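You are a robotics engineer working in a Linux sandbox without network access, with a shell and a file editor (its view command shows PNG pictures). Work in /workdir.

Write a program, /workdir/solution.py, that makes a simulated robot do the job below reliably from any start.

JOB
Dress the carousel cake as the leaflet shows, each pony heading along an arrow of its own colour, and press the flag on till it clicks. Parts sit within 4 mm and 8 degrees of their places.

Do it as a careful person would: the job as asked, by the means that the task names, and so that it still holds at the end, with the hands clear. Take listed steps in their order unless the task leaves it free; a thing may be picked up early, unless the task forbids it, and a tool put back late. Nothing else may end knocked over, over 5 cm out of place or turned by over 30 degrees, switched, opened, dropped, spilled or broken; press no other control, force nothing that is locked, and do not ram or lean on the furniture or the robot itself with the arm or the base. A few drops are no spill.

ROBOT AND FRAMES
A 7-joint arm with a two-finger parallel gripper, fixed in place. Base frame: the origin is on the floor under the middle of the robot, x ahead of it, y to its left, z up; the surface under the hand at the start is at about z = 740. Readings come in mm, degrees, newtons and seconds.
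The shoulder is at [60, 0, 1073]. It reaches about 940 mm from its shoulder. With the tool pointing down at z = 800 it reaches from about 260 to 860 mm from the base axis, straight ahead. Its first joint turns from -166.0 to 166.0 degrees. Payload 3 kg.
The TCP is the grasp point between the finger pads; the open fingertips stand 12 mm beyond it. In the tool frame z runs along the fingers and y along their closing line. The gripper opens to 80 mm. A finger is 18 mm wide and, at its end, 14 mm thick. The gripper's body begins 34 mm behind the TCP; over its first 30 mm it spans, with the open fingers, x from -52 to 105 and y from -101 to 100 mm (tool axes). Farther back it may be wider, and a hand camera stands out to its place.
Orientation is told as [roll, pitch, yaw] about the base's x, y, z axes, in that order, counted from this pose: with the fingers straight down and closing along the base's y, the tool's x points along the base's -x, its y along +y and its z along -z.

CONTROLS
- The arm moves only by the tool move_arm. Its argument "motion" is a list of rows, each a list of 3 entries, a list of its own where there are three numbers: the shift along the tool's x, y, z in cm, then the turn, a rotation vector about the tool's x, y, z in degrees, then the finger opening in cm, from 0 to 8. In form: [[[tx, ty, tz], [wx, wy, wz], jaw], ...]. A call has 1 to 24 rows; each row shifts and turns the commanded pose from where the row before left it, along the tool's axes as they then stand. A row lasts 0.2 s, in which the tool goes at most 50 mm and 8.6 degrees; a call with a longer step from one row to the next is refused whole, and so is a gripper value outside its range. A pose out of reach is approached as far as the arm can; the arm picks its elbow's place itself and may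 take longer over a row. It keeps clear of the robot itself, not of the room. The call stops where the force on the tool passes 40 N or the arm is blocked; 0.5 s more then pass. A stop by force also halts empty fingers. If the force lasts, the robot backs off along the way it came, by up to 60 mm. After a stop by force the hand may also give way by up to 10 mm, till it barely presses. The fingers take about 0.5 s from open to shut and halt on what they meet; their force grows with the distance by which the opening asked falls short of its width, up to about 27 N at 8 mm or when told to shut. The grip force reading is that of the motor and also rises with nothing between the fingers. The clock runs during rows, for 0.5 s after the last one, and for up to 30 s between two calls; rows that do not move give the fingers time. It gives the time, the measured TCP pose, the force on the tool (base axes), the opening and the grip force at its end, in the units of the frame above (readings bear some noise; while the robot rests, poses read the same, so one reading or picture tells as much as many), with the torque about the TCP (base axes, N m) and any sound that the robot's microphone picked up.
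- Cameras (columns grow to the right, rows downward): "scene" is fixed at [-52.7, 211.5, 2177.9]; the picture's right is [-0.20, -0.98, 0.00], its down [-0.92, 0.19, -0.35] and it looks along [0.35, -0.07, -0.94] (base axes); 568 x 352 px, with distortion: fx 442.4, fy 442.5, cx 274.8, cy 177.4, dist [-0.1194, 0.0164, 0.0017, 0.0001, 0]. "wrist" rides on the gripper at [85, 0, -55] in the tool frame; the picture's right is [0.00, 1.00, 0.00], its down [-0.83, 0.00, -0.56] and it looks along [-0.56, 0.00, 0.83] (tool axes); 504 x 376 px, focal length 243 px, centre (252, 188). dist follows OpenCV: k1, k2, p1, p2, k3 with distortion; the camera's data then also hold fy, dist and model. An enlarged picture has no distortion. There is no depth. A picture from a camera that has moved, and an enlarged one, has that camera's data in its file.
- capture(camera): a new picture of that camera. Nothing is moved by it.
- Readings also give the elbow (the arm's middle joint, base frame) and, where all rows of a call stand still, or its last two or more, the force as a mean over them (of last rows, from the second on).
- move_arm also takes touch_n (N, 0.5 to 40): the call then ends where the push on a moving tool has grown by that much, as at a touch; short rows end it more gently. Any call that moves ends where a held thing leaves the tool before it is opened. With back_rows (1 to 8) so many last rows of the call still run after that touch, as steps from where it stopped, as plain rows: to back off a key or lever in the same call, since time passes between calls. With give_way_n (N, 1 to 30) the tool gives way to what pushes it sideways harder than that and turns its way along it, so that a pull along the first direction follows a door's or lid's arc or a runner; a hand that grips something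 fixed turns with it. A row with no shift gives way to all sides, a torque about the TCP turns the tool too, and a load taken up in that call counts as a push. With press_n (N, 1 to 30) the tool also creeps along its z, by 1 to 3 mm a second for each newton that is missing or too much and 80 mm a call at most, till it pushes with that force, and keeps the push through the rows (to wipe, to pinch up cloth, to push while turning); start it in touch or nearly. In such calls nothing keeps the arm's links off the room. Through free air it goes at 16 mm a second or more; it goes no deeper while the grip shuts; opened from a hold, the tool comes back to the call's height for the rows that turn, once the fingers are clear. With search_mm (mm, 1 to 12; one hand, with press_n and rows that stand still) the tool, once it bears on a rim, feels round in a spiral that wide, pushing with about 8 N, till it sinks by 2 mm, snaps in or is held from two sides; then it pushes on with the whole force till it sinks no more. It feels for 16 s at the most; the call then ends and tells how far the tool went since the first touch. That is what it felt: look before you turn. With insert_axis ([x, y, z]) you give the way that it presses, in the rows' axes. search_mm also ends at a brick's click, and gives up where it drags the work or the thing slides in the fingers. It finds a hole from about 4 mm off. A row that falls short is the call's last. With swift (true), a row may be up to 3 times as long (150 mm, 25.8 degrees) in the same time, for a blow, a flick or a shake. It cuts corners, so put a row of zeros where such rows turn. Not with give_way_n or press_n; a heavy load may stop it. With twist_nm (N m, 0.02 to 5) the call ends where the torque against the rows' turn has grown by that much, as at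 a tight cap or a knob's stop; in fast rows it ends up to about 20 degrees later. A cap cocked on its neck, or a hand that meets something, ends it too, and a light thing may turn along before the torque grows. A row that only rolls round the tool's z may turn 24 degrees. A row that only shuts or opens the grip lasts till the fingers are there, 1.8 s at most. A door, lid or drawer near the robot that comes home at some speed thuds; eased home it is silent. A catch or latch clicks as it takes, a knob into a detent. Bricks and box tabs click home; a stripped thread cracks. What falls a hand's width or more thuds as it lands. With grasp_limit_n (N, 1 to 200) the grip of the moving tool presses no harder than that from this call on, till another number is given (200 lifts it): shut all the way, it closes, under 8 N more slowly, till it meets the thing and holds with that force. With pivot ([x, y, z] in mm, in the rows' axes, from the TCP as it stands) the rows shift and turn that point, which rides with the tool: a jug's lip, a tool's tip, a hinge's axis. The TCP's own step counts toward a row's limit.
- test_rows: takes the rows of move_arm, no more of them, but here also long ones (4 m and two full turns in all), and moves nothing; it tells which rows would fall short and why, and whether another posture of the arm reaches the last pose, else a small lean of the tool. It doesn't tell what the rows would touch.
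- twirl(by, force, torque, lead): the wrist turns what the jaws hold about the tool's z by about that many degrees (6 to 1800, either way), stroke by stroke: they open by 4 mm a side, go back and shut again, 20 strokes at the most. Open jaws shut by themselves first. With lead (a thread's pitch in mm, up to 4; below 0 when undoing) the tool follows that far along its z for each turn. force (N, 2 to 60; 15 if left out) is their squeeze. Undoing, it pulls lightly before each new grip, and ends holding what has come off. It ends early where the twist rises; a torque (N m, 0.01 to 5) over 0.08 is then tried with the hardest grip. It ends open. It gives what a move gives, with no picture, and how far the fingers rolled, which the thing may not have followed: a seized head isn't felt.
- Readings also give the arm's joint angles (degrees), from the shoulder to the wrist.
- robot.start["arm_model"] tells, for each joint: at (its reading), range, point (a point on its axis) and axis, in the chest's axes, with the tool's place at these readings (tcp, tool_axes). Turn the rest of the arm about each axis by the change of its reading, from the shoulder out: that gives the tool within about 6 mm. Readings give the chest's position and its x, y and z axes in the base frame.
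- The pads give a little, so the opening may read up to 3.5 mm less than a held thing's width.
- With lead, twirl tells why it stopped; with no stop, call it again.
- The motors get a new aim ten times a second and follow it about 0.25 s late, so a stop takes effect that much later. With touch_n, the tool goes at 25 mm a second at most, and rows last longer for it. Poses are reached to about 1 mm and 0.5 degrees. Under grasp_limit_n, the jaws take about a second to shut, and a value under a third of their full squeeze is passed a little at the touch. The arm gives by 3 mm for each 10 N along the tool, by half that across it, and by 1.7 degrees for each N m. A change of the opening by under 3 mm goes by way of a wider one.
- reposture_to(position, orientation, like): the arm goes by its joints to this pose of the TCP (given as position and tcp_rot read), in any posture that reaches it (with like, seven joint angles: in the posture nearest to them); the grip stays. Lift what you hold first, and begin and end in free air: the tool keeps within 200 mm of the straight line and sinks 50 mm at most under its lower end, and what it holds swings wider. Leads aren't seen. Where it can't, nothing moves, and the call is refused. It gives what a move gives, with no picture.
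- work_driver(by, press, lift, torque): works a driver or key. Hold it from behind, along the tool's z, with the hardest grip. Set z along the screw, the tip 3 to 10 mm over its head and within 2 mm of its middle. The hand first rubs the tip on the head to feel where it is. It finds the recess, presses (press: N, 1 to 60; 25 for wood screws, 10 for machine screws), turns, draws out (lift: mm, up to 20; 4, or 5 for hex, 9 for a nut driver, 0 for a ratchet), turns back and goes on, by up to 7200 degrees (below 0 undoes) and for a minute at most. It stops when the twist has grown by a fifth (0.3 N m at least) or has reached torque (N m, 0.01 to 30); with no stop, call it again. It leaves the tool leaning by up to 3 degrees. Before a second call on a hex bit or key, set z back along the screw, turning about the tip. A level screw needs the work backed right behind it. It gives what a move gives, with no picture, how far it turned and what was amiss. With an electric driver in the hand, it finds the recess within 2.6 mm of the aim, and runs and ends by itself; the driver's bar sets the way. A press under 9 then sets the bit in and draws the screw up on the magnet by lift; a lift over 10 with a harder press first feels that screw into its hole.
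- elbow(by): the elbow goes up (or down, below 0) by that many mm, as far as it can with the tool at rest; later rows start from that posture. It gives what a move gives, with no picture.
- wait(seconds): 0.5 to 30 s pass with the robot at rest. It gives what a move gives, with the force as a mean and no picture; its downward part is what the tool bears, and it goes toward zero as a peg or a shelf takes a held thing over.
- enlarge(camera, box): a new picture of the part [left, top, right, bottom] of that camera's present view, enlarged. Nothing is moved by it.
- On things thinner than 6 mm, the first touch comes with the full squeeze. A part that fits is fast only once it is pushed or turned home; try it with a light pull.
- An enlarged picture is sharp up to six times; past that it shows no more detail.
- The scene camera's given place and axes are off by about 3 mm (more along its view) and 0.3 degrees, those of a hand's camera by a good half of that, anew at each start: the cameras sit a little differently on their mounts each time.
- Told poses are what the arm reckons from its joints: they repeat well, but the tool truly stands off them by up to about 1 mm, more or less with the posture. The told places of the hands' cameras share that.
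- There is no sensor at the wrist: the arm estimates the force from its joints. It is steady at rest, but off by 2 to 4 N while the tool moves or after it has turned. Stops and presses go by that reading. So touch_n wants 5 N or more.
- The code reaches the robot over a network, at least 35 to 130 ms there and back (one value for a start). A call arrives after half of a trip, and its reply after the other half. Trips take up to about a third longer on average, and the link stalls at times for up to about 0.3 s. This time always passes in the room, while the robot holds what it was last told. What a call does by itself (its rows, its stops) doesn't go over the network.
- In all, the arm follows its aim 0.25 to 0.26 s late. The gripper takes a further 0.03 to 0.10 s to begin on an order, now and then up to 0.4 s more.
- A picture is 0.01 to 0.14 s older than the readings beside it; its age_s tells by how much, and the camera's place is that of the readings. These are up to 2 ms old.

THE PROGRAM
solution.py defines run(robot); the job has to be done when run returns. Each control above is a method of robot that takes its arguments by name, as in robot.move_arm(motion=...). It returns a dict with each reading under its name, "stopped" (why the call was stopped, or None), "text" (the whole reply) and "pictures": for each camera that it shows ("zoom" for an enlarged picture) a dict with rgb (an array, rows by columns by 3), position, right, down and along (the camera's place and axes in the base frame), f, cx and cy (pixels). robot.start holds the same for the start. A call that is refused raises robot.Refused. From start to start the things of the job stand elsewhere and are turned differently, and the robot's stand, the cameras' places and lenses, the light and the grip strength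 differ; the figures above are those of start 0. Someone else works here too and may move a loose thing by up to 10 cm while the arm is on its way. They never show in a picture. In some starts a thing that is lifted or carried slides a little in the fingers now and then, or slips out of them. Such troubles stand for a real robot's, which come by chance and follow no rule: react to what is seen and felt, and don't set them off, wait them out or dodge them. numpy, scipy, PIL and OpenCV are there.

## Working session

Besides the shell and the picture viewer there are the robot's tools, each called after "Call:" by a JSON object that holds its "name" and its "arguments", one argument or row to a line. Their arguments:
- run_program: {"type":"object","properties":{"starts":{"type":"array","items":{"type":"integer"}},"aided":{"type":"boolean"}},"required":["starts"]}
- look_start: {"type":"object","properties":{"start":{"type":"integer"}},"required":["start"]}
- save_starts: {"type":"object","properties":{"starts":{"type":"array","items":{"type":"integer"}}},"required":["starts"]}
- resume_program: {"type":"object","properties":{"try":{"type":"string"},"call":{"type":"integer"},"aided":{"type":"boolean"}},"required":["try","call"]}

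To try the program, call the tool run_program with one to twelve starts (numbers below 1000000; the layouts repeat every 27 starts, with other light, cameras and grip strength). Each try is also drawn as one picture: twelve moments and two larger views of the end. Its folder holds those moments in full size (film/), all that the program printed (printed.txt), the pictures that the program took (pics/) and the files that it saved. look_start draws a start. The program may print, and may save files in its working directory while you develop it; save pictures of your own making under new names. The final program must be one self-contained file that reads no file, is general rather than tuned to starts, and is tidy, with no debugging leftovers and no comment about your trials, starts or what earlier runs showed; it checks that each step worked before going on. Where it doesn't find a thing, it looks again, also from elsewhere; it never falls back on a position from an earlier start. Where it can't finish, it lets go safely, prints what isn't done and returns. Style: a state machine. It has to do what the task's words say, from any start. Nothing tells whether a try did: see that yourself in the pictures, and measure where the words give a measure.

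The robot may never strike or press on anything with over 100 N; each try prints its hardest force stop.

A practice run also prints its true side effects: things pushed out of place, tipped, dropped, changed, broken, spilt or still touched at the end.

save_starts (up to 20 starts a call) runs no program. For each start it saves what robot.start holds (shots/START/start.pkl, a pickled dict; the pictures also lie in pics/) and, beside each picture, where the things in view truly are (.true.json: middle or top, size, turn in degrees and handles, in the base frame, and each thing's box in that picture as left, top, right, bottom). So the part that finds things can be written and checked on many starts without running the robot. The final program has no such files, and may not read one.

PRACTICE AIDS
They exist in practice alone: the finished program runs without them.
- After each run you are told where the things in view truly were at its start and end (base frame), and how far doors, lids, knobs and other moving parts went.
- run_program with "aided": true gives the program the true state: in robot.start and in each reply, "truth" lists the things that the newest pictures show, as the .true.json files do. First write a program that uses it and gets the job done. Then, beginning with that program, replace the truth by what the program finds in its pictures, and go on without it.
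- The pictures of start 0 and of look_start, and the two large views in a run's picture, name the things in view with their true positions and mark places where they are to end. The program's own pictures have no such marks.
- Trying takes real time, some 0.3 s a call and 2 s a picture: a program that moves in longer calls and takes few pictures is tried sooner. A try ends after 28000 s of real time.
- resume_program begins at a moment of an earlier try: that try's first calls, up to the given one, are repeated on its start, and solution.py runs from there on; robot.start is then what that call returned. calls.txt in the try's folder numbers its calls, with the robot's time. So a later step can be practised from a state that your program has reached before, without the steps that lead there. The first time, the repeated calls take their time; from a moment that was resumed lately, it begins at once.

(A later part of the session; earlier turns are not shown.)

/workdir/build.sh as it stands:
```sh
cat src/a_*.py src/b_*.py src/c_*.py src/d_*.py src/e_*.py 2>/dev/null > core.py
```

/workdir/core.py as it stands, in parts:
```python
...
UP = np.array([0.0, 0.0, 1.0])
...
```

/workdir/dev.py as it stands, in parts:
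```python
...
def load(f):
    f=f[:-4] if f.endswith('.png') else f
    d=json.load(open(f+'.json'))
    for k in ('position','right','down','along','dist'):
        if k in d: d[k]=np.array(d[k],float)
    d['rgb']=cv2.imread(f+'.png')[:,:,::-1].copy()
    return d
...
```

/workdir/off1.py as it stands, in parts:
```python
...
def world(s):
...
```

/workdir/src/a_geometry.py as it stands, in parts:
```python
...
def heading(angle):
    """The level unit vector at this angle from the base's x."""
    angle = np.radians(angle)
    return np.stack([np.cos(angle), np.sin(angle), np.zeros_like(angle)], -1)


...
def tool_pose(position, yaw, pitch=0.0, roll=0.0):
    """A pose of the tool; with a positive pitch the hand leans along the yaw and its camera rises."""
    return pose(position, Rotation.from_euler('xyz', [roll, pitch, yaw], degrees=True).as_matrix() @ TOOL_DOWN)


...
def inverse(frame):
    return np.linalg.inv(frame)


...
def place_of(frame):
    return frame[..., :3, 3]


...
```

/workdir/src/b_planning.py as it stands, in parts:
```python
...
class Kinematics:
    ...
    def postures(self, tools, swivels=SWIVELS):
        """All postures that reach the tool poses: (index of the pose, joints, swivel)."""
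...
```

```bash
cd /workdir; cat src/b_planning.py; cat off1.py; cat dev.py; cat lib0.py; cat tile.py
```

```text
# ----------------------------------------------------------------------------------------------
# Solid shapes, as rows of balls (x, y, z, radius) in each thing's own frame
# ----------------------------------------------------------------------------------------------
def balls(points, radius):
    return np.column_stack([points, np.full(len(points), float(radius))])


def rod(bottom, top, radius):
    heights = np.linspace(bottom + radius, top - radius, int((top - bottom) / radius) + 1)
    return balls(np.outer(heights, UP), radius)


def hoops(*rings):
    return np.vstack([balls(circle(radius, height, int(radius * 6.3 / size) + 1), size)
                      for radius, height, size in rings])


def slab(xs, ys, z, size):
    return balls(np.array([(x, y, z) for x in np.arange(xs[0], xs[1] + 1, size)
                           for y in np.arange(ys[0], ys[1] + 1, size)]), size)


def placed(frame, shape):
    return np.column_stack([transform(frame, shape[:, :3]), shape[:, 3]])


SHAPES = {
    'cake': hoops((94, 76, 6), (88, 62, 10), (88, 45, 10), (88, 30, 10), (92, 14, 10), (110, 5, 6),
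                  (76, 66, 12), (58, 66, 12), (40, 66, 12), (20, 66, 12)),
    'pole': np.vstack([rod(0, POLE_SHOULDER + 4, 8), rod(POLE_SHOULDER, POLE_LENGTH, 4)]),
    'stand': slab((-14, 14), (-14, 14), 13, 9.3),
    'stick': rod(0, STICK_LENGTH, 5),
    'pony': np.vstack([balls(in_xz(along_outline(PONY_OUTLINE, 5)[0], y), 0.5) for y in (-3.5, 3.5)]),
    'canopy': np.vstack([hoops((87, 6, 6), (87, 16, 6), (72, 20, 8), (58, 26, 8), (44, 32, 8), (28, 39, 8)),
                         rod(40, CANOPY_HEIGHT + 2, 13)]),
    'bead': balls(np.array([[0, 0, BEAD_HEIGHT / 2]]), 12.5),
    'flag': np.vstack([rod(-2, 29, 8), rod(24, FLAG_HEIGHT, 3),
                       balls(in_xz(np.array([(8, 60), (8, 48), (18, 57), (18, 51), (27, 54), (35, 54)])), 3)]),
}


def furniture(board):
    """The leaflet on its easel behind the board, as balls."""
    rise, across = np.meshgrid(np.arange(0, 301, 15.0), np.arange(-520, -99, 15.0))
    sheet = np.column_stack([163 + 0.52 * rise.ravel(), across.ravel(), 0.86 * rise.ravel() - BOARD_THICKNESS - 4])
    return placed(board, balls(sheet, 11))


# ----------------------------------------------------------------------------------------------
# The arm's kinematics and its room to move
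# ----------------------------------------------------------------------------------------------
LINKS = ((0, 0, 0), (0, 0, -90), (0, 316, 90), (82.5, 0, 90), (-82.5, 384, -90), (0, 0, 90), (88, 0, 90))
JOINT_SIGN = np.array([1, 1, 1, -1, 1, -1, 1.0])
JOINT_ZERO = np.array([0, 0, 0, 0, 0, 180, 45.0])
FLANGE_TO_TOOL = upright((0, 0, 207), 135.0)
LINK_BALLS = {
    2: [(0, 0, -60, 62), (82, 40, 0, 64)],
    3: [(0, 0, 0, 64), (0, 0, 55, 64), (-82, 100, 0, 62)],
    4: [(0, 0, -250, 60), (0, 15, -200, 58), (0, 55, -165, 45), (0, 78, -125, 38), (0, 88, -90, 38),
        (0, 92, -55, 40), (0, 82, 0, 58), (0, 35, 0, 54)],
    5: [(0, 0, 10, 56), (45, 10, 10, 54), (88, -10, 0, 50), (88, 40, 0, 50)],
}
# Parts of the hand in the tool's frame: middle, half sizes, and widening in x per mm towards the wrist.
HAND_BOXES = np.array([
    (0, 0, -70, 25.5, 102, 36, 0.17), (-40, 0, -62, 12, 15, 19, 0), (91, 0, -63, 18, 15, 17, 0),
    (52, 0, -80, 26, 6, 14, 0), (0, 0, -135, 45, 45, 30, 0), (0, -65, -128, 40, 26, 22, 0),
    (0, 72, -114, 8, 32, 10, 0)])
CORNERS = np.array(list(itertools.product((-1.0, 1.0), repeat=3)))
SWIVELS = (0.0, -0.2, 0.2, -0.4, 0.4, -0.6, 0.6)


def hand_boxes(opening):
    fingers = [(0, side * (opening / 2 + offset), z, width, thickness, length, 0) for side in (-1, 1)
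               for offset, z, width, thickness, length in ((7, 3, 9, 7, 9), (11, -10, 10, 8, 5), (16, -24, 11, 9, 10))]
    return np.vstack([HAND_BOXES, fingers])


def hand_corners(opening):
    boxes = hand_boxes(opening)
    offsets = CORNERS[None] * boxes[:, None, 3:6]
    offsets[..., 0] -= CORNERS[None, :, 0] * offsets[..., 2] * boxes[:, None, 6]
    return (boxes[:, None, :3] + offsets).reshape(-1, 3)


def hand_gap(tool, opening, obstacles):
    """The least distance from the hand to these balls."""
    local = (obstacles[:, :3] - tool[:3, 3]) @ tool[:3, :3]
    near = np.linalg.norm(local + UP * 70, axis=1) < 175
    if not near.any():
        return 50.0
    boxes = hand_boxes(opening)
    offset = local[near, None, :] - boxes[None, :, :3]
    outside = np.abs(offset) - boxes[None, :, 3:6]
    outside[..., 0] += np.clip(offset[..., 2], -boxes[:, 5], boxes[:, 5]) * boxes[:, 6]
    distance = np.linalg.norm(np.maximum(outside, 0), axis=2) + np.minimum(outside.max(2), 0)
    return min(50.0, (distance.min(1) - obstacles[near, 3]).min())


def ball_gap(movers, obstacles):
    """The least distance between each set of balls in movers (sets, balls, 4) and the obstacles."""
    if not len(obstacles):
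        return np.full(len(movers), 200.0)
    flat = movers.reshape(-1, 4)
    square = ((flat[:, :3] ** 2).sum(1)[:, None] + (obstacles[:, :3] ** 2).sum(1)
              - 2 * flat[:, :3] @ obstacles[:, :3].T)
    distance = (np.sqrt(np.maximum(square, 0)) - obstacles[:, 3]).min(1) - flat[:, 3]
    return distance.reshape(len(movers), -1).min(1)


class Kinematics:
    """Forward and inverse kinematics for many postures at once."""

    def __init__(self, start):
        model = start['arm_model']
        self.shoulder = np.array(start['chest position']) + model['point'][0]
        self.low, self.high = np.array(model['range'], float).T
        self.fixed = [pose((a, 0, 0), rotation([twist, 0, 0])) @ pose((0, 0, d)) for a, d, twist in LINKS]

    def frames(self, joints):
        angles = np.radians(np.atleast_2d(joints) * JOINT_SIGN + JOINT_ZERO)
        turn = np.tile(np.eye(4), angles.shape + (1, 1))
        turn[..., 0, 0] = turn[..., 1, 1] = np.cos(angles)
        turn[..., 1, 0] = np.sin(angles)
        turn[..., 0, 1] = -turn[..., 1, 0]
        frame, result = pose(self.shoulder), []
        for index, fixed in enumerate(self.fixed):
            frame = frame @ fixed @ turn[:, index]
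            result.append(frame)
        return np.stack(result + [frame @ FLANGE_TO_TOOL], 1)

    def tool(self, joints):
        return self.frames(joints)[:, 7]

    def link_balls(self, joints):
        frames = self.frames(joints)
        shapes = {link: np.array(rows, float) for link, rows in LINK_BALLS.items()}
        centres = np.concatenate([transform(frames[:, link], rows[:, :3]) for link, rows in shapes.items()], 1)
        radii = np.concatenate([rows[:, 3] for rows in shapes.values()])
        return np.dstack([centres, np.tile(radii, (len(centres), 1))])

    def margin(self, joints):
        """How far the postures are from a joint's end or a stretched elbow."""
        limits = np.minimum(joints - self.low, self.high - joints).min(-1)
        return np.minimum(limits, joints[..., 3] - 32)

    def solve(self, tools, joints, swivel=None, rounds=12):
        """Postures near the given ones that reach the tool poses; swivel leans the plane of the elbow."""
        joints = np.array(joints, float)
        for count in range(rounds + 1):
            frames = self.frames(joints)
            axes = frames[:, :7, :3, 2] * JOINT_SIGN[:, None]
            miss = np.hstack([(place_of(tools) - place_of(frames[:, 7])) / 300,
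                              np.radians(rotation_vector(tools[:, :3, :3] @ frames[:, 7, :3, :3].swapaxes(1, 2)))])
            slope = np.dstack([np.cross(axes, place_of(frames[:, 7:] - frames[:, :7])) / 300, axes])
            if count == rounds:
                return joints, np.abs(miss).max(1) < 0.002
            if swivel is not None:
                lean = np.cross(axes, axes[:, 3:4])[..., 2] * (np.arange(7) < 3)
                miss = np.column_stack([miss, swivel - axes[:, 3, 2]])
                slope = np.dstack([slope, lean])
            normal = slope.swapaxes(1, 2) @ slope + 2e-4 * np.eye(miss.shape[1])
            step = np.degrees(slope @ np.linalg.solve(normal, miss[..., None]))[..., 0]
            joints += step * np.minimum(1, 20 / (np.abs(step).max(1, keepdims=True) + 1e-9))

    def postures(self, tools, swivels=SWIVELS):
        """All postures that reach the tool poses: (index of the pose, joints, swivel)."""
        wrist = place_of(tools) - 207 * tools[:, :3, 2] - self.shoulder
        seeds = np.tile([0, 10, 0, 110, 0, 60, 0.0], (len(tools), 1))
        seeds[:, 0] = bearing(wrist)
        seeds[:, 6] = seeds[:, 0] - bearing(tools[:, :3, 1]) + 90
        level, _ = self.solve(tools, seeds, 0.0, 14)
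        index = np.repeat(np.arange(len(tools)), len(swivels))
        swivel = np.tile(swivels, len(tools))
        joints, reached = self.solve(tools[index], level[index], swivel, 14)
        middle = (self.low + self.high) / 2
        joints = middle + wrap(joints - middle)
        good = reached & (self.margin(joints) > 4)
        return index[good], joints[good], swivel[good]


class Approach:
    """A straight way from a hover pose to a working pose, with the postures along it."""

    def __init__(self, index, tools, joints, cost):
        self.index, self.tools, self.joints, self.cost = index, tools, joints, cost

    @property
    def goal(self):
        return self.tools[0]

    @property
    def hover(self):
        return self.joints[-1]


def crowding(gap, least, wanted):
    """A cost that rises as a gap shrinks from what is wanted, and is endless below the least."""
    return np.where(gap < least, np.inf, 10 * np.clip((wanted - gap) / (wanted - least), 0, 1) ** 2)


class Planner:
    """Chooses postures and ways that keep the hand, the arm and the load off everything known."""

    def __init__(self, start):
        self.kinematics = Kinematics(start)
        self.board = None
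        self.things = {}

    def put(self, name, kind, frame):
        self.things[name] = placed(frame, SHAPES[kind])

    def obstacles(self, ignore=()):
        shapes = [shape for name, shape in self.things.items() if name not in ignore]
        return np.vstack(shapes + [np.zeros((0, 4))])

    def room_gap(self, points, radii=0.0):
        """The least distance from each set of points to the table, the board and the wall behind them."""
        if self.board is None:
            return (points[..., 2] - radii - TABLE_Z - 280).min(-1)
        local = transform(inverse(self.board), points)
        over_board = (np.abs(local[..., :2]) < np.add(BOARD_HALF, 4)).all(-1)
        floor = local[..., 2] + np.where(over_board, 0, BOARD_THICKNESS)
        return (np.minimum(floor, 345 - local[..., 0]) - radii).min(-1)

    def hand_gaps(self, tools, opening, obstacles):
        gaps = np.array([hand_gap(tool, opening, obstacles) for tool in tools])
        corners = transform(tools, hand_corners(opening))
        fingers = len(HAND_BOXES) * len(CORNERS)
        return np.minimum(gaps, np.minimum(self.room_gap(corners[:, :fingers]),
                                           self.room_gap(corners[:, fingers:]) + 10))

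    def arm_gaps(self, joints, obstacles):
        links = self.kinematics.link_balls(joints)
        tall = obstacles[obstacles[:, 2] + obstacles[:, 3] > (links[..., 2] - links[..., 3]).min() - 60]
        return np.minimum(ball_gap(links, tall), self.room_gap(links[..., :3], links[..., 3]))

    def approaches(self, goals, lift, opening, ignore=(), least=2.5):
        """For each goal that can be come to from straight above, the way with the best posture."""
        goals, obstacles = np.array(goals), self.obstacles(ignore)
        rises = np.unique(np.minimum(np.r_[0, 10, 22, 36:lift + 25:25], lift))
        costs = np.full(len(goals), np.inf)
        for index, goal in enumerate(goals):
            if self.hand_gaps(goal[None], opening, obstacles)[0] >= least:
                column = np.array([shifted(goal, UP * rise) for rise in rises])
                costs[index] = crowding(self.hand_gaps(column, opening, obstacles).min(), least, 16)
        free = np.flatnonzero(np.isfinite(costs))
        if not len(free):
            return []
        which, joints, swivel = self.kinematics.postures(goals[free])
        if not len(which):
            return []
        which, track, good = free[which], [joints], True
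        for rise in rises[1:]:
            joints, reached = self.kinematics.solve(shifted(goals[which], UP * rise), joints, rounds=3)
            track.append(joints)
            good &= reached
        track = np.stack(track, 1)
        cost = (costs[which] + 4 * np.abs(swivel) + 0.5 * crowding(self.kinematics.margin(track).min(1), 4, 25)
                + 0.3 * crowding(np.abs(track[..., 4]).max(1) * -1.0, -150, -50))
        best = {}
        for row in np.argsort(cost):
            index = which[row]
            if good[row] and cost[row] < (best[index].cost if index in best else np.inf):
                total = cost[row] + crowding(self.arm_gaps(track[row], obstacles).min(), 8, 45)
                if total < (best[index].cost if index in best else np.inf):
                    column = np.array([shifted(goals[index], UP * rise) for rise in rises])
                    best[index] = Approach(index, column, track[row], total)
        return sorted(best.values(), key=lambda approach: approach.cost)

    def gaps_on_way(self, start, end, opening, load):
        count = int(np.abs(end - start).max() / 2.5) + 3
        joints = start + np.outer(np.linspace(0, 1, count), end - start)
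        tools, obstacles = self.kinematics.tool(joints), self.obstacles()
        gaps = np.minimum(self.hand_gaps(tools, opening, obstacles), self.arm_gaps(joints, obstacles))
        if load is not None:
            carried = np.dstack([transform(tools, load[:, :3]), np.tile(load[:, 3], (count, 1))])
            high = obstacles[obstacles[:, 2] + obstacles[:, 3] > carried[..., 2].min() - 60]
            gaps = np.minimum(gaps, np.minimum(ball_gap(carried, high), self.room_gap(carried[..., :3], load[:, 3])))
        return gaps, place_of(tools)

    def raised(self, joints, height):
        """A posture like this one with the tool at least this high, drawn in if the arm needs it."""
        tool = self.kinematics.tool(joints)[0]
        inward = -heading(bearing(place_of(tool) - self.kinematics.shoulder))
        for pull in (0, 60, 130, 200):
            goal = shifted(tool, UP * max(0, height - tool[2, 3]) + inward * pull)
            result, reached = self.kinematics.solve(goal[None], joints[None])
            if reached[0] and self.kinematics.margin(result[0]) > 3:
                return result[0]
        return joints

    def route(self, start, end, opening, load):
        """Postures to pass through on a clear way between two postures, or None."""
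        ways = [[end]]
        for height in (1120, 1200, 1280):
            first, last = self.raised(start, height), self.raised(end, height)
            ways += [[last, end], [first, end], [self.raised((start + end) / 2, height), end], [first, last, end]]
        best, best_room = None, 0.0
        for way in ways:
            legs = [self.gaps_on_way(a, b, opening, load) for a, b in zip([start] + way, way)]
            gaps, points = (np.concatenate(part) for part in zip(*legs))
            slack = [gaps[i] - 3 + 0.15 * np.linalg.norm(points - points[i], axis=1) for i in (0, -1)]
            room = (gaps - np.minimum(30, np.minimum(*slack))).min()
            if room >= 0:
                return way
            if gaps.min() > min(8, gaps[0] - 1, gaps[-1] - 1) and (best is None or room > best_room):
                best, best_room = way, room
        return best
from core import *
from dev import shot
import time,sys
def world(s):
    d,T,c,psi=shot(s)
    pl=Planner(d); pl.board=upright(c+heading(psi)*-3+UP*752,psi); pl.things['leaflet']=furniture(pl.board)
    cake=upright(c+UP*752,psi); pl.put('cake','cake',cake); P={}
    for i,t in enumerate(T):
        k=[k for k in ('pony','stick','pole','canopy','bead') if k in t['name']]
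        if k:
            f=upright([t['centre'][0],t['centre'][1],t['foot_top_z'][0]],t['yaw']); pl.put(f'{k[0]}{i}',k[0],f); P[f'{k[0]}{i}']=(f,t['name'])
    return pl,cake,P,psi
if __name__=='__main__':
  grips=[(x,z,y,p) for x,z,y in ((-16,42,180),(15,47,0)) for p in (24,30,36)]
  G=[tool_pose((x,0,z),y,p) for x,z,y,p in grips]
  for s in range(27):
    t0=time.time()
    pl,cake,P,psi=world(s)
    pole=[k for k in P if 'pole' in k][0]; pl.put(pole,'pole',shifted(cake,UP*52))
    pon=[k for k in P if 'pony' in k]; line=''
    for k in pon:
        A=pl.approaches([P[k][0]@g for g in G],160,22,ignore=pon); c={a.index:a.cost for a in A}
        line+=' '.join('%2.0f'%c[i] if i in c else ' -' for i in range(len(G)))+'|'
    line+='|'
    for k in range(6):
        f=cake@upright(heading(60.*k)*70+UP*64,60*k+90)
        A=pl.approaches([f@g for g in G],220,18,ignore=pon); c={a.index:a.cost for a in A}
        line+=' '.join('%2.0f'%c[i] if i in c else ' -' for i in range(len(G)))+'|'
    print('%2d'%s,line,'%.0f'%(time.time()-t0))
import json,cv2,numpy as np
from lib0 import *
def load(f):
    f=f[:-4] if f.endswith('.png') else f
    d=json.load(open(f+'.json'))
    for k in ('position','right','down','along','dist'):
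        if k in d: d[k]=np.array(d[k],float)
    d['rgb']=cv2.imread(f+'.png')[:,:,::-1].copy()
    return d
def rect(pic,o,u,v,ur,vr,s,grid=10):
    us=np.arange(ur[0],ur[1],1/s);vs=np.arange(vr[1],vr[0],-1/s)
    U,V=np.meshgrid(us,vs)
    P=np.array(o,float)+U[...,None]*np.array(u,float)+V[...,None]*np.array(v,float)
    q=proj(pic,P.reshape(-1,3)).reshape(U.shape+(2,)).astype(np.float32)-0.5
    im=cv2.remap(pic['rgb'][:,:,::-1].copy(),q[...,0],q[...,1],cv2.INTER_CUBIC)
    if grid:
        ov=im.copy()
        for g in range(int(np.ceil(ur[0]/grid))*grid,int(ur[1])+1,grid):
            x=int(round((g-ur[0])*s)); cv2.line(ov,(x,0),(x,im.shape[0]),(255,255,0),1)
        for g in range(int(np.ceil(vr[0]/grid))*grid,int(vr[1])+1,grid):
            y=int(round((vr[1]-g)*s)); cv2.line(ov,(0,y),(im.shape[1],y),(255,255,0),1)
        im=cv2.addWeighted(im,.7,ov,.3,0)
        for g in range(int(np.ceil(ur[0]/grid))*grid,int(ur[1])+1,grid):
            x=int(round((g-ur[0])*s)); cv2.putText(im,str(g),(x-8,10),0,.33,(255,255,255),1)
        for g in range(int(np.ceil(vr[0]/grid))*grid,int(vr[1])+1,grid):
            y=int(round((vr[1]-g)*s)); cv2.putText(im,str(g),(0,y+3),0,.33,(255,255,255),1)
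    return im
def hcat(ims):
    H=max(i.shape[0] for i in ims)
    return np.hstack([cv2.copyMakeBorder(i,0,H-i.shape[0],0,4,0) for i in ims])
def vcat(ims):
    W=max(i.shape[1] for i in ims)
    return np.vstack([cv2.copyMakeBorder(i,0,4,0,W-i.shape[1],0) for i in ims])
import pickle
def shot(s):
    d=pickle.load(open(f'shots/{s}/start.pkl','rb'))
    T=json.load(open(f'shots/{s}/pics/000_scene.true.json'))['things']
    c=[t for t in T if t['name']=='iced cake'][0]
    return d,T,np.array([c['centre'][0],c['centre'][1],0.]),c['yaw']+90
def ray(pic,uv):
    x=np.array([(uv[0]-pic['cx'])/pic['f'],(uv[1]-pic['cy'])/pic.get('fy',pic['f'])])
    if 'dist' in pic: x=cv2.undistortPoints(x.reshape(1,1,2),np.eye(3),pic['dist']).ravel()
    v=pic['right']*x[0]+pic['down']*x[1]+pic['along']; return v/np.linalg.norm(v)
import numpy as np, time
from scipy.spatial.transform import Rotation as Rot
R0=np.diag([-1.,1.,-1.])
def rpy(r): return Rot.from_euler('xyz',r,degrees=True).as_matrix()@R0
def down(yaw,pitch=0,roll=0): return rpy([roll,pitch,yaw])
def uv(a): return np.array([np.cos(np.radians(a)),np.sin(np.radians(a)),0])
EZ=np.array([0,0,1.])
class Arm:
    def __init__(s,robot):
        s.r=robot; s.last=robot.start; s.jaw=robot.start['opening']
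        s.cp=s.p; s.ce=np.array(s.last['tcp_rot'],float)
        az=np.degrees(np.arctan2(s.p[1],s.p[0]-60))-s.last['joint angles'][6]
        s.ce[2]+=360*np.round((az-s.ce[2])/360)
    @property
    def p(s): return np.array(s.last['position'],float)
    @property
    def R(s): return rpy(s.last['tcp_rot'])
    def sync(s):
        e=np.array(s.last['tcp_rot'],float); e[2]+=360*np.round((s.ce[2]-e[2])/360)
        s.cp=s.p; s.ce=e
    def show(s,tag):
        L=s.last
        print(tag,'->',L['position'],L['tcp_rot'],'F',L['wrist_force'],'T',L['ft_torque'],'op',L['opening'],L['finger_force'],'J',np.round(L['joint angles']).astype(int).tolist(),(L['stopped'] or '')[:60],'t',L['t'],[l for l in L['text'].split('\n') if l.split(':')[0] not in ('t','position','tcp_rot','wrist_force','ft_torque','opening','finger_force','joint angles','elbow','chest position','chest axes','mean force') and not l.startswith('stopped') and not l.startswith('joints allow')],flush=True)
    def go(s,p,yaw=None,pitch=None,roll=None,jaw=None,step=45,ang=8,still=0,**kw):
        if jaw is not None: s.jaw=jaw
        e=np.array([s.ce[0] if roll is None else roll,s.ce[1] if pitch is None else pitch,s.ce[2] if yaw is None else yaw])
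        p=np.array(p,float)
        n=int(max(1,np.ceil(np.linalg.norm(p-s.cp)/step),np.ceil(np.linalg.norm(e-s.ce)/ang)))
        rows=[]
        for i in range(n):
            Ra=rpy(s.ce+(e-s.ce)*i/n);Rb=rpy(s.ce+(e-s.ce)*(i+1)/n)
            rows.append([list(Ra.T@(p-s.cp)/n/10),list(Rot.from_matrix(Ra.T@Rb).as_rotvec(degrees=True)),min(8,s.jaw/10)])
        rows+=[[[0,0,0],[0,0,0],min(8,s.jaw/10)]]*still
        s.cp=p;s.ce=e
        for i in range(0,len(rows),24):
            s.last=s.r.move_arm(motion=rows[i:i+24],**kw)
            if s.last['stopped']: s.sync(); break
        s.show('go %s'%np.round(p,1).tolist())
        if 'press_n' in kw: s.sync()
        return s.last
    def grip(s,jaw,**kw): return s.go(s.cp,jaw=jaw,still=2,**kw)
    def cap(s): return s.r.capture(camera='wrist')['pictures']['wrist']
def proj(pic,P):
    d=np.array(P,float)-pic['position']
    x,y,z=d@pic['right'],d@pic['down'],d@pic['along']
    x=x/z;y=y/z
    if 'dist' in pic:
        k=pic['dist'];r2=x*x+y*y;g=1+k[0]*r2+k[1]*r2*r2
        x,y=x*g+2*k[2]*x*y+k[3]*(r2+2*x*x),y*g+k[2]*(r2+2*y*y)+2*k[3]*x*y
    return np.array([pic['cx']+pic['f']*x,pic['cy']+pic.get('fy',pic['f'])*y]).T
def zoom(robot,cam,pic,P,half):
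    u=proj(pic,P); H,W=pic['rgb'].shape[:2]
    hw=half;hh=half*H/W
    x=min(max(u[0],hw),W-hw);y=min(max(u[1],hh),H-hh)
    return robot.enlarge(camera=cam,box=[int(x-hw),int(y-hh),int(x+hw),int(y+hh)])['pictures']['zoom']
CAMP=np.array([85.,0,-55]); CAMA=np.array([-0.56,0,0.8285])
def look(a,target,dist,yaw,pitch,**kw):
    R=down(yaw,pitch)
    p=np.array(target,float)-R@CAMA*dist-R@CAMP
    a.go(p,yaw,pitch,0,**kw)
    return a.cap()
import sys,cv2,numpy as np,os
out=sys.argv[1]; cols=int(sys.argv[2]); sc=float(sys.argv[3])
ims=[]
for f in sys.argv[4:]:
    im=cv2.imread(f)
    if sc!=1: im=cv2.resize(im,None,fx=sc,fy=sc,interpolation=cv2.INTER_CUBIC if sc>1 else cv2.INTER_AREA)
    cv2.putText(im,os.path.basename(f)[:-4],(3,12),0,0.45,(0,255,0),1)
    ims.append(im)
H=max(i.shape[0] for i in ims);W=max(i.shape[1] for i in ims)
ims=[cv2.copyMakeBorder(i,0,H-i.shape[0],0,W-i.shape[1],0) for i in ims]
while len(ims)%cols: ims.append(ims[0]*0)
cv2.imwrite(out,np.vstack([np.hstack(ims[i:i+cols]) for i in range(0,len(ims),cols)]))
```

View /workdir/start0/pics/000_scene.png

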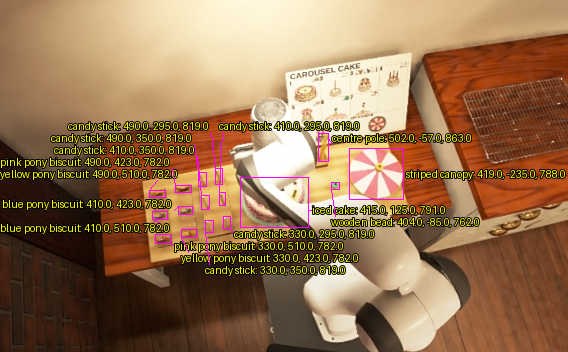

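```bash
cd /workdir; ls runs runs/*/ | head -100; ls runs/009_start11/pics | head -100; python3 - <<'E'
import json
d=json.load(open('shots/0/pics/000_scene.true.json'))
print({k:v for k,v in d.items() if k!='things'})
for t in d['things']: print(t)
E
```

```text
runs:
002_start1
004_start5
005_start13
006_start13
007_start0
008_start11
009_start11
010_start13

runs/002_start1/:
pics

runs/004_start5/:
calls.txt
film
film.png
pics
printed.txt
solution.py

runs/005_start13/:
calls.txt
film
film.png
pics
printed.txt
solution.py

runs/006_start13/:
calls.txt
film
film.png
pics
printed.txt
solution.py

runs/007_start0/:
calls.txt
film
film.png
pics
printed.txt
solution.py

runs/008_start11/:
calls.txt
film
film.png
pics
printed.txt
solution.py

runs/009_start11/:
calls.txt
film
film.png
pics
printed.txt
solution.py

runs/010_start13/:
calls.txt
film
film.png
pics
printed.txt
solution.py
061_scene.json
061_scene.png
072_zoom.json
072_zoom.png
074_zoom.json
074_zoom.png
120_zoom.json
120_zoom.png
123_wrist.json
123_wrist.png
126_wrist.json
126_wrist.png
129_zoom.json
129_zoom.png
131_wrist.json
131_wrist.png
133_zoom.json
133_zoom.png
137_zoom.json
137_zoom.png
138_scene.json
138_scene.png
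141_wrist.json
141_wrist.png
146_wrist.json
146_wrist.png
148_wrist.json
148_wrist.png
155_wrist.json
155_wrist.png
156_zoom.json
156_zoom.png
160_wrist.json
160_wrist.png
163_wrist.json
163_wrist.png
165_zoom.json
165_zoom.png
167_zoom.json
167_zoom.png
168_scene.json
168_scene.png
171_zoom.json
171_zoom.png
172_scene.json
172_scene.png
{'time_s': 0.0}
{'name': 'iced cake', 'centre': [415.0, 125.0, 791.0], 'size': [230.0, 230.0, 78.0], 'yaw': -90.0, 'tilt': 0, 'foot_top_z': [752.0, 830.0], 'box': [240, 177, 308, 227]}
{'name': 'pink pony biscuit', 'centre': [330.0, 510.0, 782.0], 'size': [50.0, 8.0, 60.0], 'yaw': -90.0, 'tilt': 0, 'foot_top_z': [752.0, 812.0], 'box': [155, 234, 170, 243]}
{'name': 'blue pony biscuit', 'centre': [410.0, 423.0, 782.0], 'size': [50.0, 8.0, 60.0], 'yaw': -90.0, 'tilt': 0, 'foot_top_z': [752.0, 812.0], 'box': [178, 206, 192, 214]}
{'name': 'yellow pony biscuit', 'centre': [490.0, 510.0, 782.0], 'size': [50.0, 8.0, 60.0], 'yaw': 90.0, 'tilt': 0, 'foot_top_z': [752.0, 812.0], 'box': [149, 190, 165, 197]}
{'name': 'pink pony biscuit', 'centre': [490.0, 423.0, 782.0], 'size': [50.0, 8.0, 60.0], 'yaw': 90.0, 'tilt': 0, 'foot_top_z': [752.0, 812.0], 'box': [175, 185, 191, 192]}
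{'name': 'blue pony biscuit', 'centre': [410.0, 510.0, 782.0], 'size': [50.0, 8.0, 60.0], 'yaw': -90.0, 'tilt': 0, 'foot_top_z': [752.0, 812.0], 'box': [152, 211, 167, 219]}
{'name': 'yellow pony biscuit', 'centre': [330.0, 423.0, 782.0], 'size': [50.0, 8.0, 60.0], 'yaw': -90.0, 'tilt': 0, 'foot_top_z': [752.0, 812.0], 'box': [181, 229, 196, 237]}
{'name': 'candy stick', 'centre': [330.0, 350.0, 819.0], 'size': [10.0, 10.0, 135.0], 'yaw': -90.0, 'tilt': 0, 'foot_top_z': [752.0, 887.0], 'box': [205, 220, 213, 232]}
{'name': 'candy stick', 'centre': [410.0, 350.0, 819.0], 'size': [10.0, 10.0, 135.0], 'yaw': -90.0, 'tilt': 0, 'foot_top_z': [752.0, 887.0], 'box': [201, 195, 209, 209]}
{'name': 'candy stick', 'centre': [490.0, 350.0, 819.0], 'size': [10.0, 10.0, 135.0], 'yaw': -90.0, 'tilt': 0, 'foot_top_z': [752.0, 887.0], 'box': [198, 172, 206, 186]}
{'name': 'candy stick', 'centre': [330.0, 295.0, 819.0], 'size': [10.0, 10.0, 135.0], 'yaw': -90.0, 'tilt': 0, 'foot_top_z': [752.0, 887.0], 'box': [223, 216, 230, 229]}
{'name': 'candy stick', 'centre': [410.0, 295.0, 819.0], 'size': [10.0, 10.0, 135.0], 'yaw': -90.0, 'tilt': 0, 'foot_top_z': [752.0, 887.0], 'box': [219, 192, 225, 205]}
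{'name': 'candy stick', 'centre': [490.0, 295.0, 819.0], 'size': [10.0, 10.0, 135.0], 'yaw': -90.0, 'tilt': 0, 'foot_top_z': [752.0, 887.0], 'box': [215, 168, 222, 184]}
{'name': 'centre pole', 'centre': [502.0, -57.0, 863.0], 'size': [16.0, 16.0, 222.0], 'yaw': -90.0, 'tilt': 0, 'foot_top_z': [752.0, 974.0], 'box': [318, 133, 328, 161]}
{'name': 'striped canopy', 'centre': [419.0, -235.0, 788.0], 'size': [185.0, 185.0, 72.0], 'yaw': 76.0, 'tilt': 0, 'foot_top_z': [752.0, 824.0], 'box': [349, 148, 403, 199]}
{'name': 'wooden bead', 'centre': [404.0, -85.0, 762.0], 'size': [25.0, 25.0, 20.0], 'yaw': 99.0, 'tilt': 0, 'foot_top_z': [752.0, 772.0], 'box': [331, 182, 339, 189]}
```

```bash
cd /workdir; ls runs/006_start13/pics/*.png runs/008_start11/pics/*.png | xargs -n1 basename | tr '\n' ' '; python3 tile.py /tmp/a.png 4 0.8 $(ls runs/006_start13/pics/*.png | head -16); python3 tile.py /tmp/b.png 4 0.8 $(ls runs/009_start11/pics/*.png | head -20)
```

```text
000_scene.png 000_wrist.png 005_zoom.png 006_zoom.png 009_zoom.png 010_zoom.png 014_zoom.png 015_wrist.png 020_wrist.png 021_zoom.png 022_zoom.png 023_zoom.png 028_wrist.png 029_zoom.png 030_zoom.png 032_zoom.png 033_zoom.png 034_zoom.png 035_zoom.png 000_scene.png 000_wrist.png 004_wrist.png 008_wrist.png 009_zoom.png 010_zoom.png 013_wrist.png 014_zoom.png 019_zoom.png 023_wrist.png 026_wrist.png 030_wrist.png 031_zoom.png 032_zoom.png 036_wrist.png 037_zoom.png 038_zoom.png 049_wrist.png 050_zoom.png 054_wrist.png 055_zoom.png 060_zoom.png 061_scene.png 
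```

View /tmp/a.png

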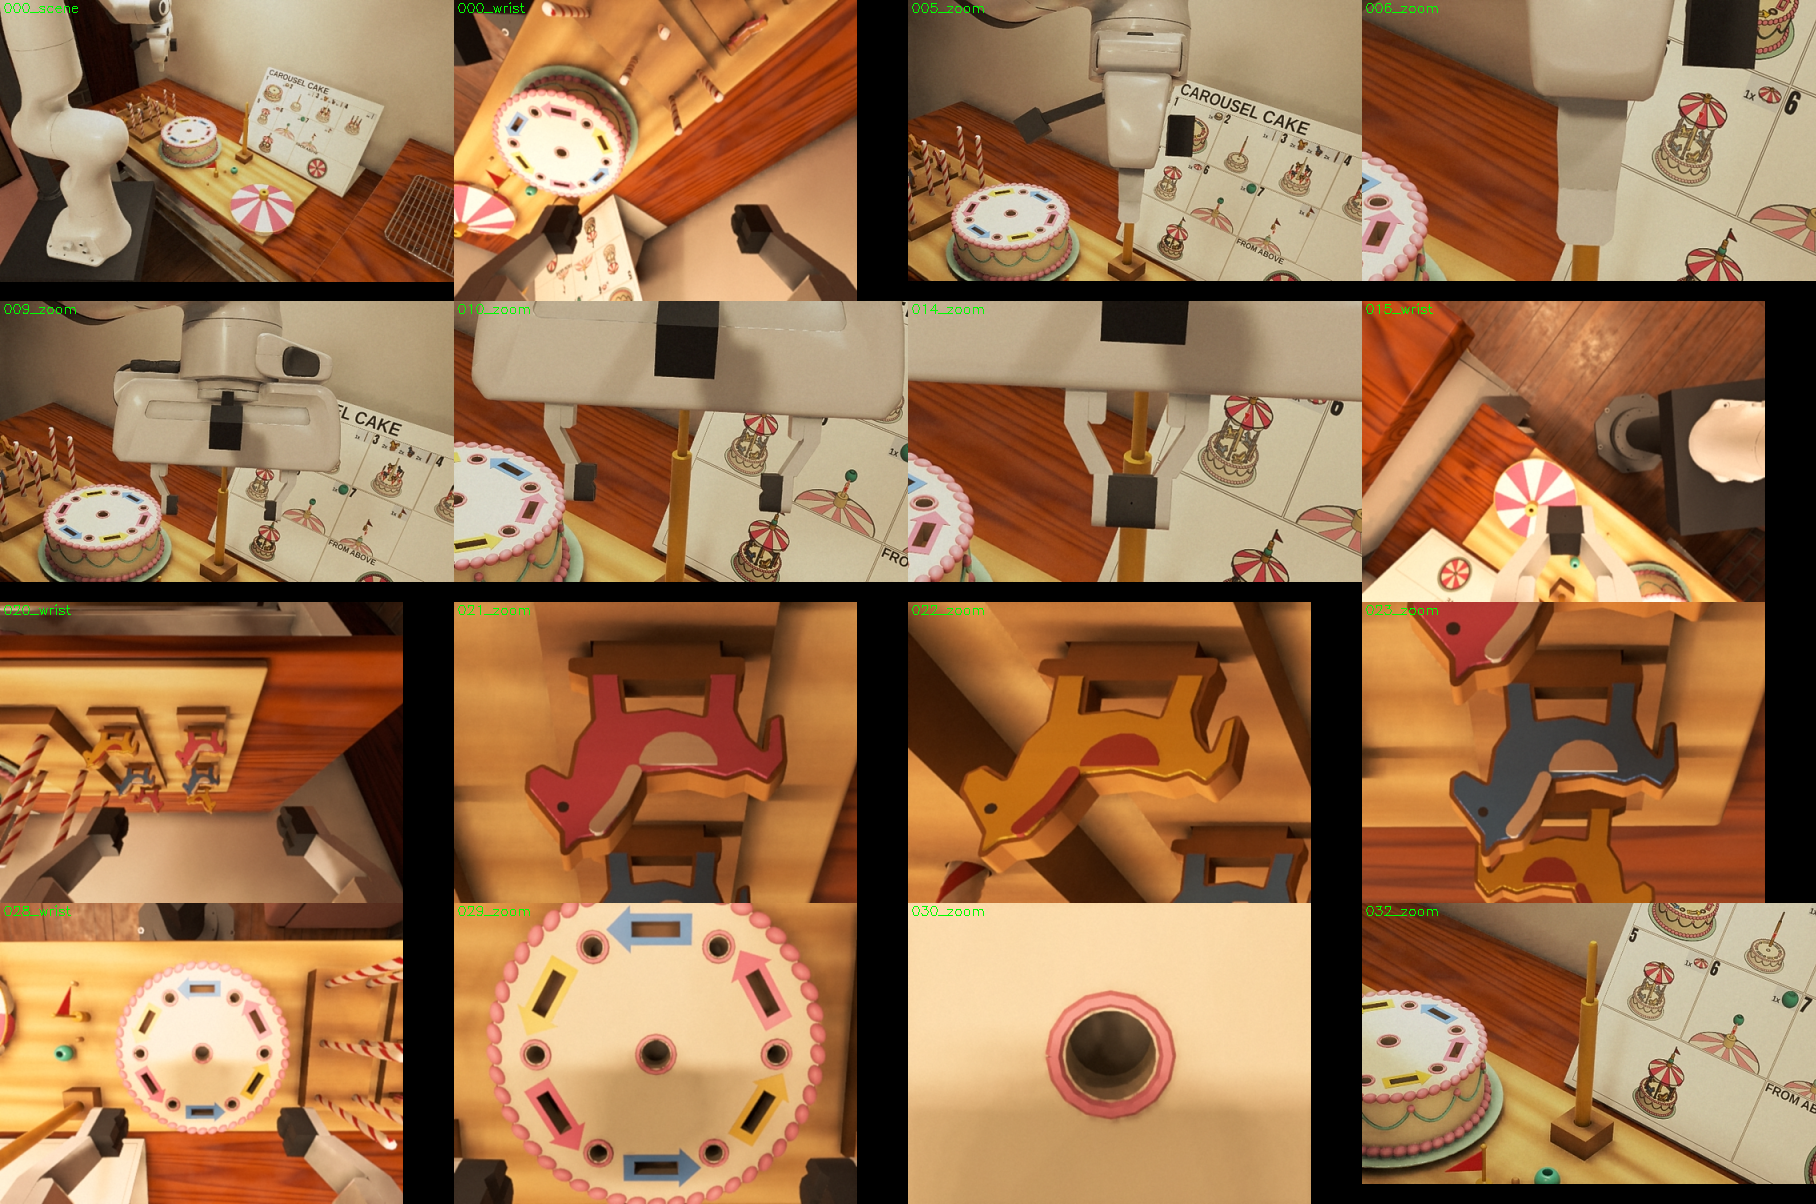

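View /tmp/b.png

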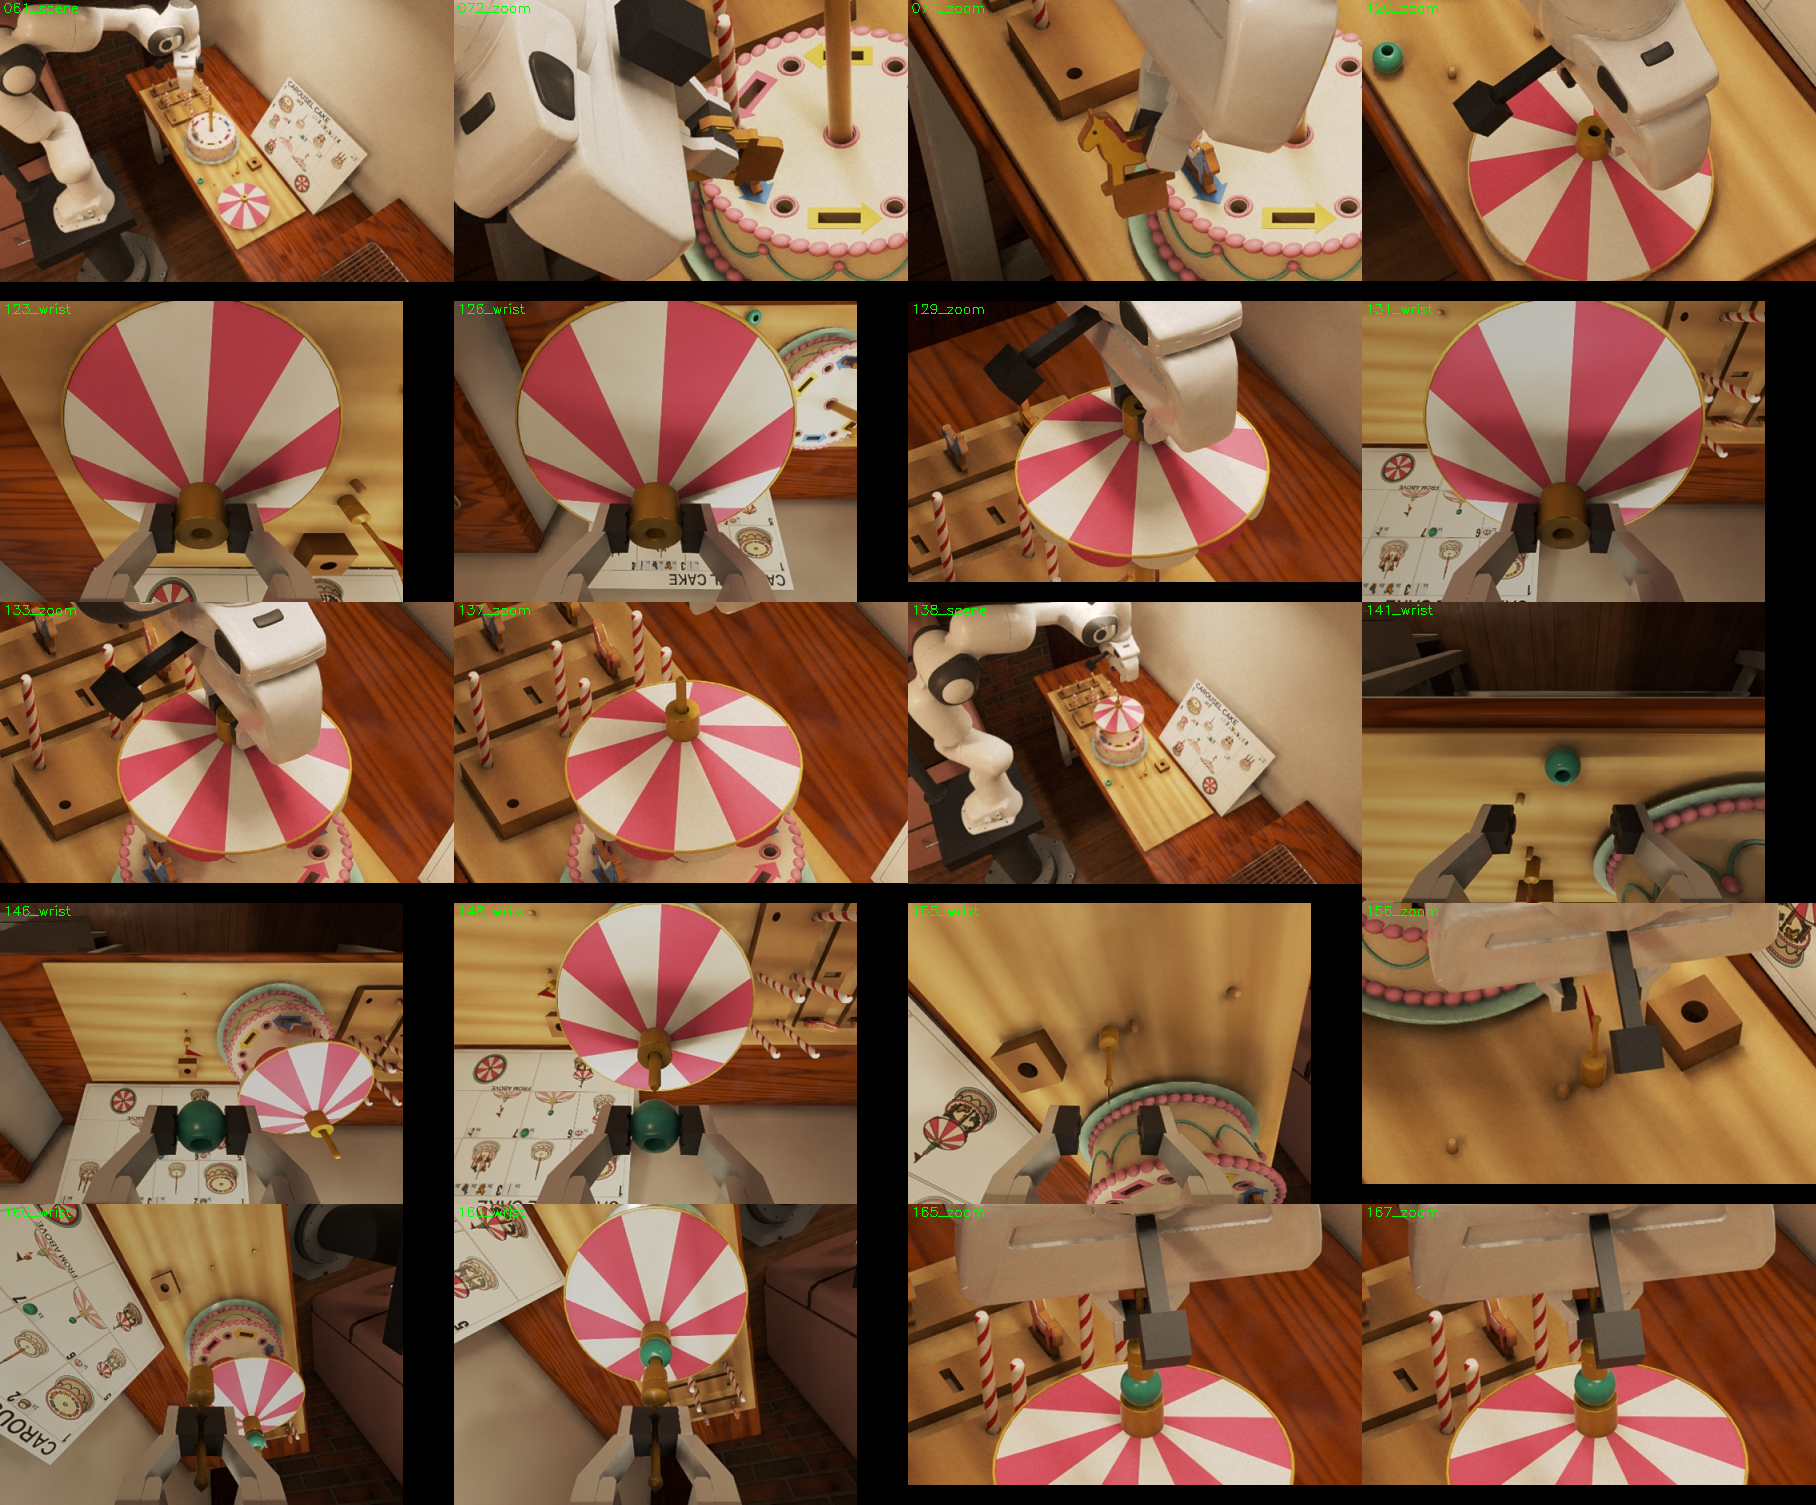

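```bash
cd /workdir; bash build.sh; cat > off2.py <<'E'
from off1 import *
for s in range(27):
    pl,cake,P,psi=world(s)
    K=pl.kinematics
    line='%2d psi %3.0f cake %4.0f %4.0f sh %s |'%(s,psi,cake[0,3],cake[1,3],np.round(K.shoulder))
    pon=[k for k in P if 'pony' in k]
    def key(k):
        l=(inverse(cake)@P[k][0])[:3,3]; return (round(l[1]/40),round(l[0]/40))
    for k in sorted(pon,key=key):
        f=P[k][0]
        # lean toward +ey, max pitch reachable
        out=[]
        for lean in (psi+90,psi-90):
            ps=np.arange(0,46,3.)
            goals=np.array([tool_pose(place_of(f)+heading(lean)*18+UP*44,lean,p) for p in ps])
            i,j,sw=K.postures(goals)
            goals=np.array([tool_pose(place_of(f)+heading(lean)*18+UP*44,lean+180,-p) for p in ps])
            i2,j,sw=K.postures(goals)
            out.append('%2d/%2d'%(ps[i.max()] if len(i) else -1,ps[i2.max()] if len(i2) else -1))
        line+=' '+','.join(out)+' |'
    print(line)
E
python3 off2.py
```

```text
 0 psi   0 cake  415  125 sh [  60.    0. 1073.] | 45/45,45/45 | 45/45,45/45 | 45/45,45/45 | 45/45,45/45 | 45/45,45/45 | 39/36,45/45 |
 1 psi   0 cake  515  175 sh [  60.    0. 1073.] | 45/45,45/45 | 45/42,45/45 | 27/15,45/45 | 33/33,45/45 | 21/21,45/45 |  6/-1,45/45 |
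 2 psi   0 cake  415  325 sh [  60.   -0. 1073.] | 30/30,45/45 | 21/21,45/45 |  9/ 9,45/45 |  6/ 6,45/45 | -1/-1,45/45 | -1/-1,45/45 |
 3 psi   0 cake  415  175 sh [  60.   -0. 1073.] | 45/45,45/45 | 45/45,45/45 | 45/45,45/45 | 45/45,45/45 | 36/36,45/45 | 24/24,45/45 |
 4 psi -45 cake  417 -382 sh [  60.   -0. 1073.] | 45/45,45/45 | 45/45,45/45 | 45/27,45/45 | 45/45,45/45 | 45/45,45/45 | 39/15,45/45 |
 5 psi   0 cake  515  225 sh [  60.   -0. 1073.] | 45/42,45/45 | 30/30,45/45 | 15/-1,45/45 | 21/21,45/45 |  9/ 9,45/45 | -1/-1,45/45 |
 6 psi   0 cake  465  225 sh [  60.    0. 1073.] | 45/45,45/45 | 39/39,45/45 | 27/24,45/45 | 27/27,45/45 | 18/15,45/45 |  3/-1,45/45 |
 7 psi   0 cake  465  175 sh [  60.    0. 1073.] | 45/45,45/45 | 45/45,45/45 | 39/36,45/45 | 39/39,45/45 | 30/30,45/45 | 15/15,45/45 |
 8 psi   0 cake  505  217 sh [  60.    0. 1073.] | 45/45,45/45 | 36/36,45/45 | 21/ 9,45/45 | 24/24,45/45 | 12/12,45/45 | -1/-1,45/45 |
 9 psi  45 cake  311  417 sh [  60.    0. 1073.] | 45/45,45/45 | 45/45,45/45 | 39/ 9,45/45 | 45/45,45/45 | 33/33,45/45 | 15/-1,45/45 |
10 psi  45 cake  347  452 sh [  60.    0. 1073.] | 45/45,45/45 | 45/36,45/45 | 27/ 9,45/45 | 39/39,45/45 | 24/15,45/45 |  3/-1,45/45 |
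11 psi   0 cake  565   25 sh [  60.   -0. 1073.] | 45/45,45/45 | 45/45,45/45 | 45/21,45/45 | 45/45,45/45 | 45/45,45/45 | 33/ 9,45/45 |
12 psi  45 cake  311  488 sh [  60.    0. 1073.] | 45/45,45/45 | 33/24,45/45 | 12/ 0,45/45 | 27/24,45/45 |  9/-1,45/45 | -1/-1,45/45 |
13 psi  45 cake  273  376 sh [  60.   -0. 1073.] | 45/45,45/45 | 45/45,45/45 | 45/45,45/45 | 45/45,45/45 | 45/42,45/45 | 30/27,45/45 |
14 psi   0 cake  565   75 sh [  60.    0. 1073.] | 45/45,45/45 | 45/45,45/45 | 42/15,45/45 | 45/45,45/45 | 39/33,45/45 | 18/ 3,45/45 |
15 psi  45 cake  276  453 sh [  60.   -0. 1073.] | 45/45,45/45 | 42/42,45/45 | 27/ 3,45/45 | 33/33,45/45 | 21/18,45/45 |  3/-1,45/45 |
16 psi  45 cake  318  337 sh [  60.   -0. 1073.] | 45/45,45/45 | 45/45,45/45 | 45/45,45/45 | 45/45,45/45 | 45/45,45/45 | 45/39,45/45 |
17 psi  45 cake  276  382 sh [  60.   -0. 1073.] | 45/45,45/45 | 45/45,45/45 | 45/45,45/45 | 45/45,45/45 | 42/42,45/45 | 27/24,45/45 |
18 psi  45 cake  276  523 sh [  60.   -0. 1073.] | 36/36,45/45 | 21/ 9,45/45 |  0/-1,45/45 | 12/12,45/45 | -1/-1,45/45 | -1/-1,45/45 |
19 psi  45 cake  347  523 sh [  60.    0. 1073.] | 39/36,45/45 | 21/ 3,45/45 | -1/-1,45/45 | 18/15,45/45 | -1/-1,45/45 | -1/-1,45/45 |
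20 psi   0 cake  415  175 sh [  60.   -0. 1073.] | 45/45,45/45 | 45/45,45/45 | 45/45,45/45 | 45/45,45/45 | 36/36,45/45 | 24/24,45/45 |
21 psi  45 cake  347  452 sh [  60.    0. 1073.] | 45/45,45/45 | 45/36,45/45 | 27/ 9,45/45 | 39/39,45/45 | 24/15,45/45 |  3/-1,45/45 |
22 psi   0 cake  515  175 sh [  60.    0. 1073.] | 45/45,45/45 | 45/42,45/45 | 27/15,45/45 | 33/33,45/45 | 21/21,45/45 |  6/-1,45/45 |
23 psi  45 cake  382  488 sh [  60.   -0. 1073.] | 45/45,45/45 | 33/ 9,45/45 |  9/ 6,45/45 | 30/27,45/45 | 12/-1,45/45 | -1/-1,45/45 |
24 psi  45 cake  347  523 sh [  60.    0. 1073.] | 39/36,45/45 | 21/ 3,45/45 | -1/-1,45/45 | 18/15,45/45 | -1/-1,45/45 | -1/-1,45/45 |
25 psi   0 cake  415  125 sh [  60.   -0. 1073.] | 45/45,45/45 | 45/45,45/45 | 45/45,45/45 | 45/45,45/45 | 45/45,45/45 | 39/36,45/45 |
26 psi   0 cake  515  175 sh [  60.    0. 1073.] | 45/45,45/45 | 45/42,45/45 | 27/15,45/45 | 33/33,45/45 | 21/21,45/45 |  6/-1,45/45 |
```

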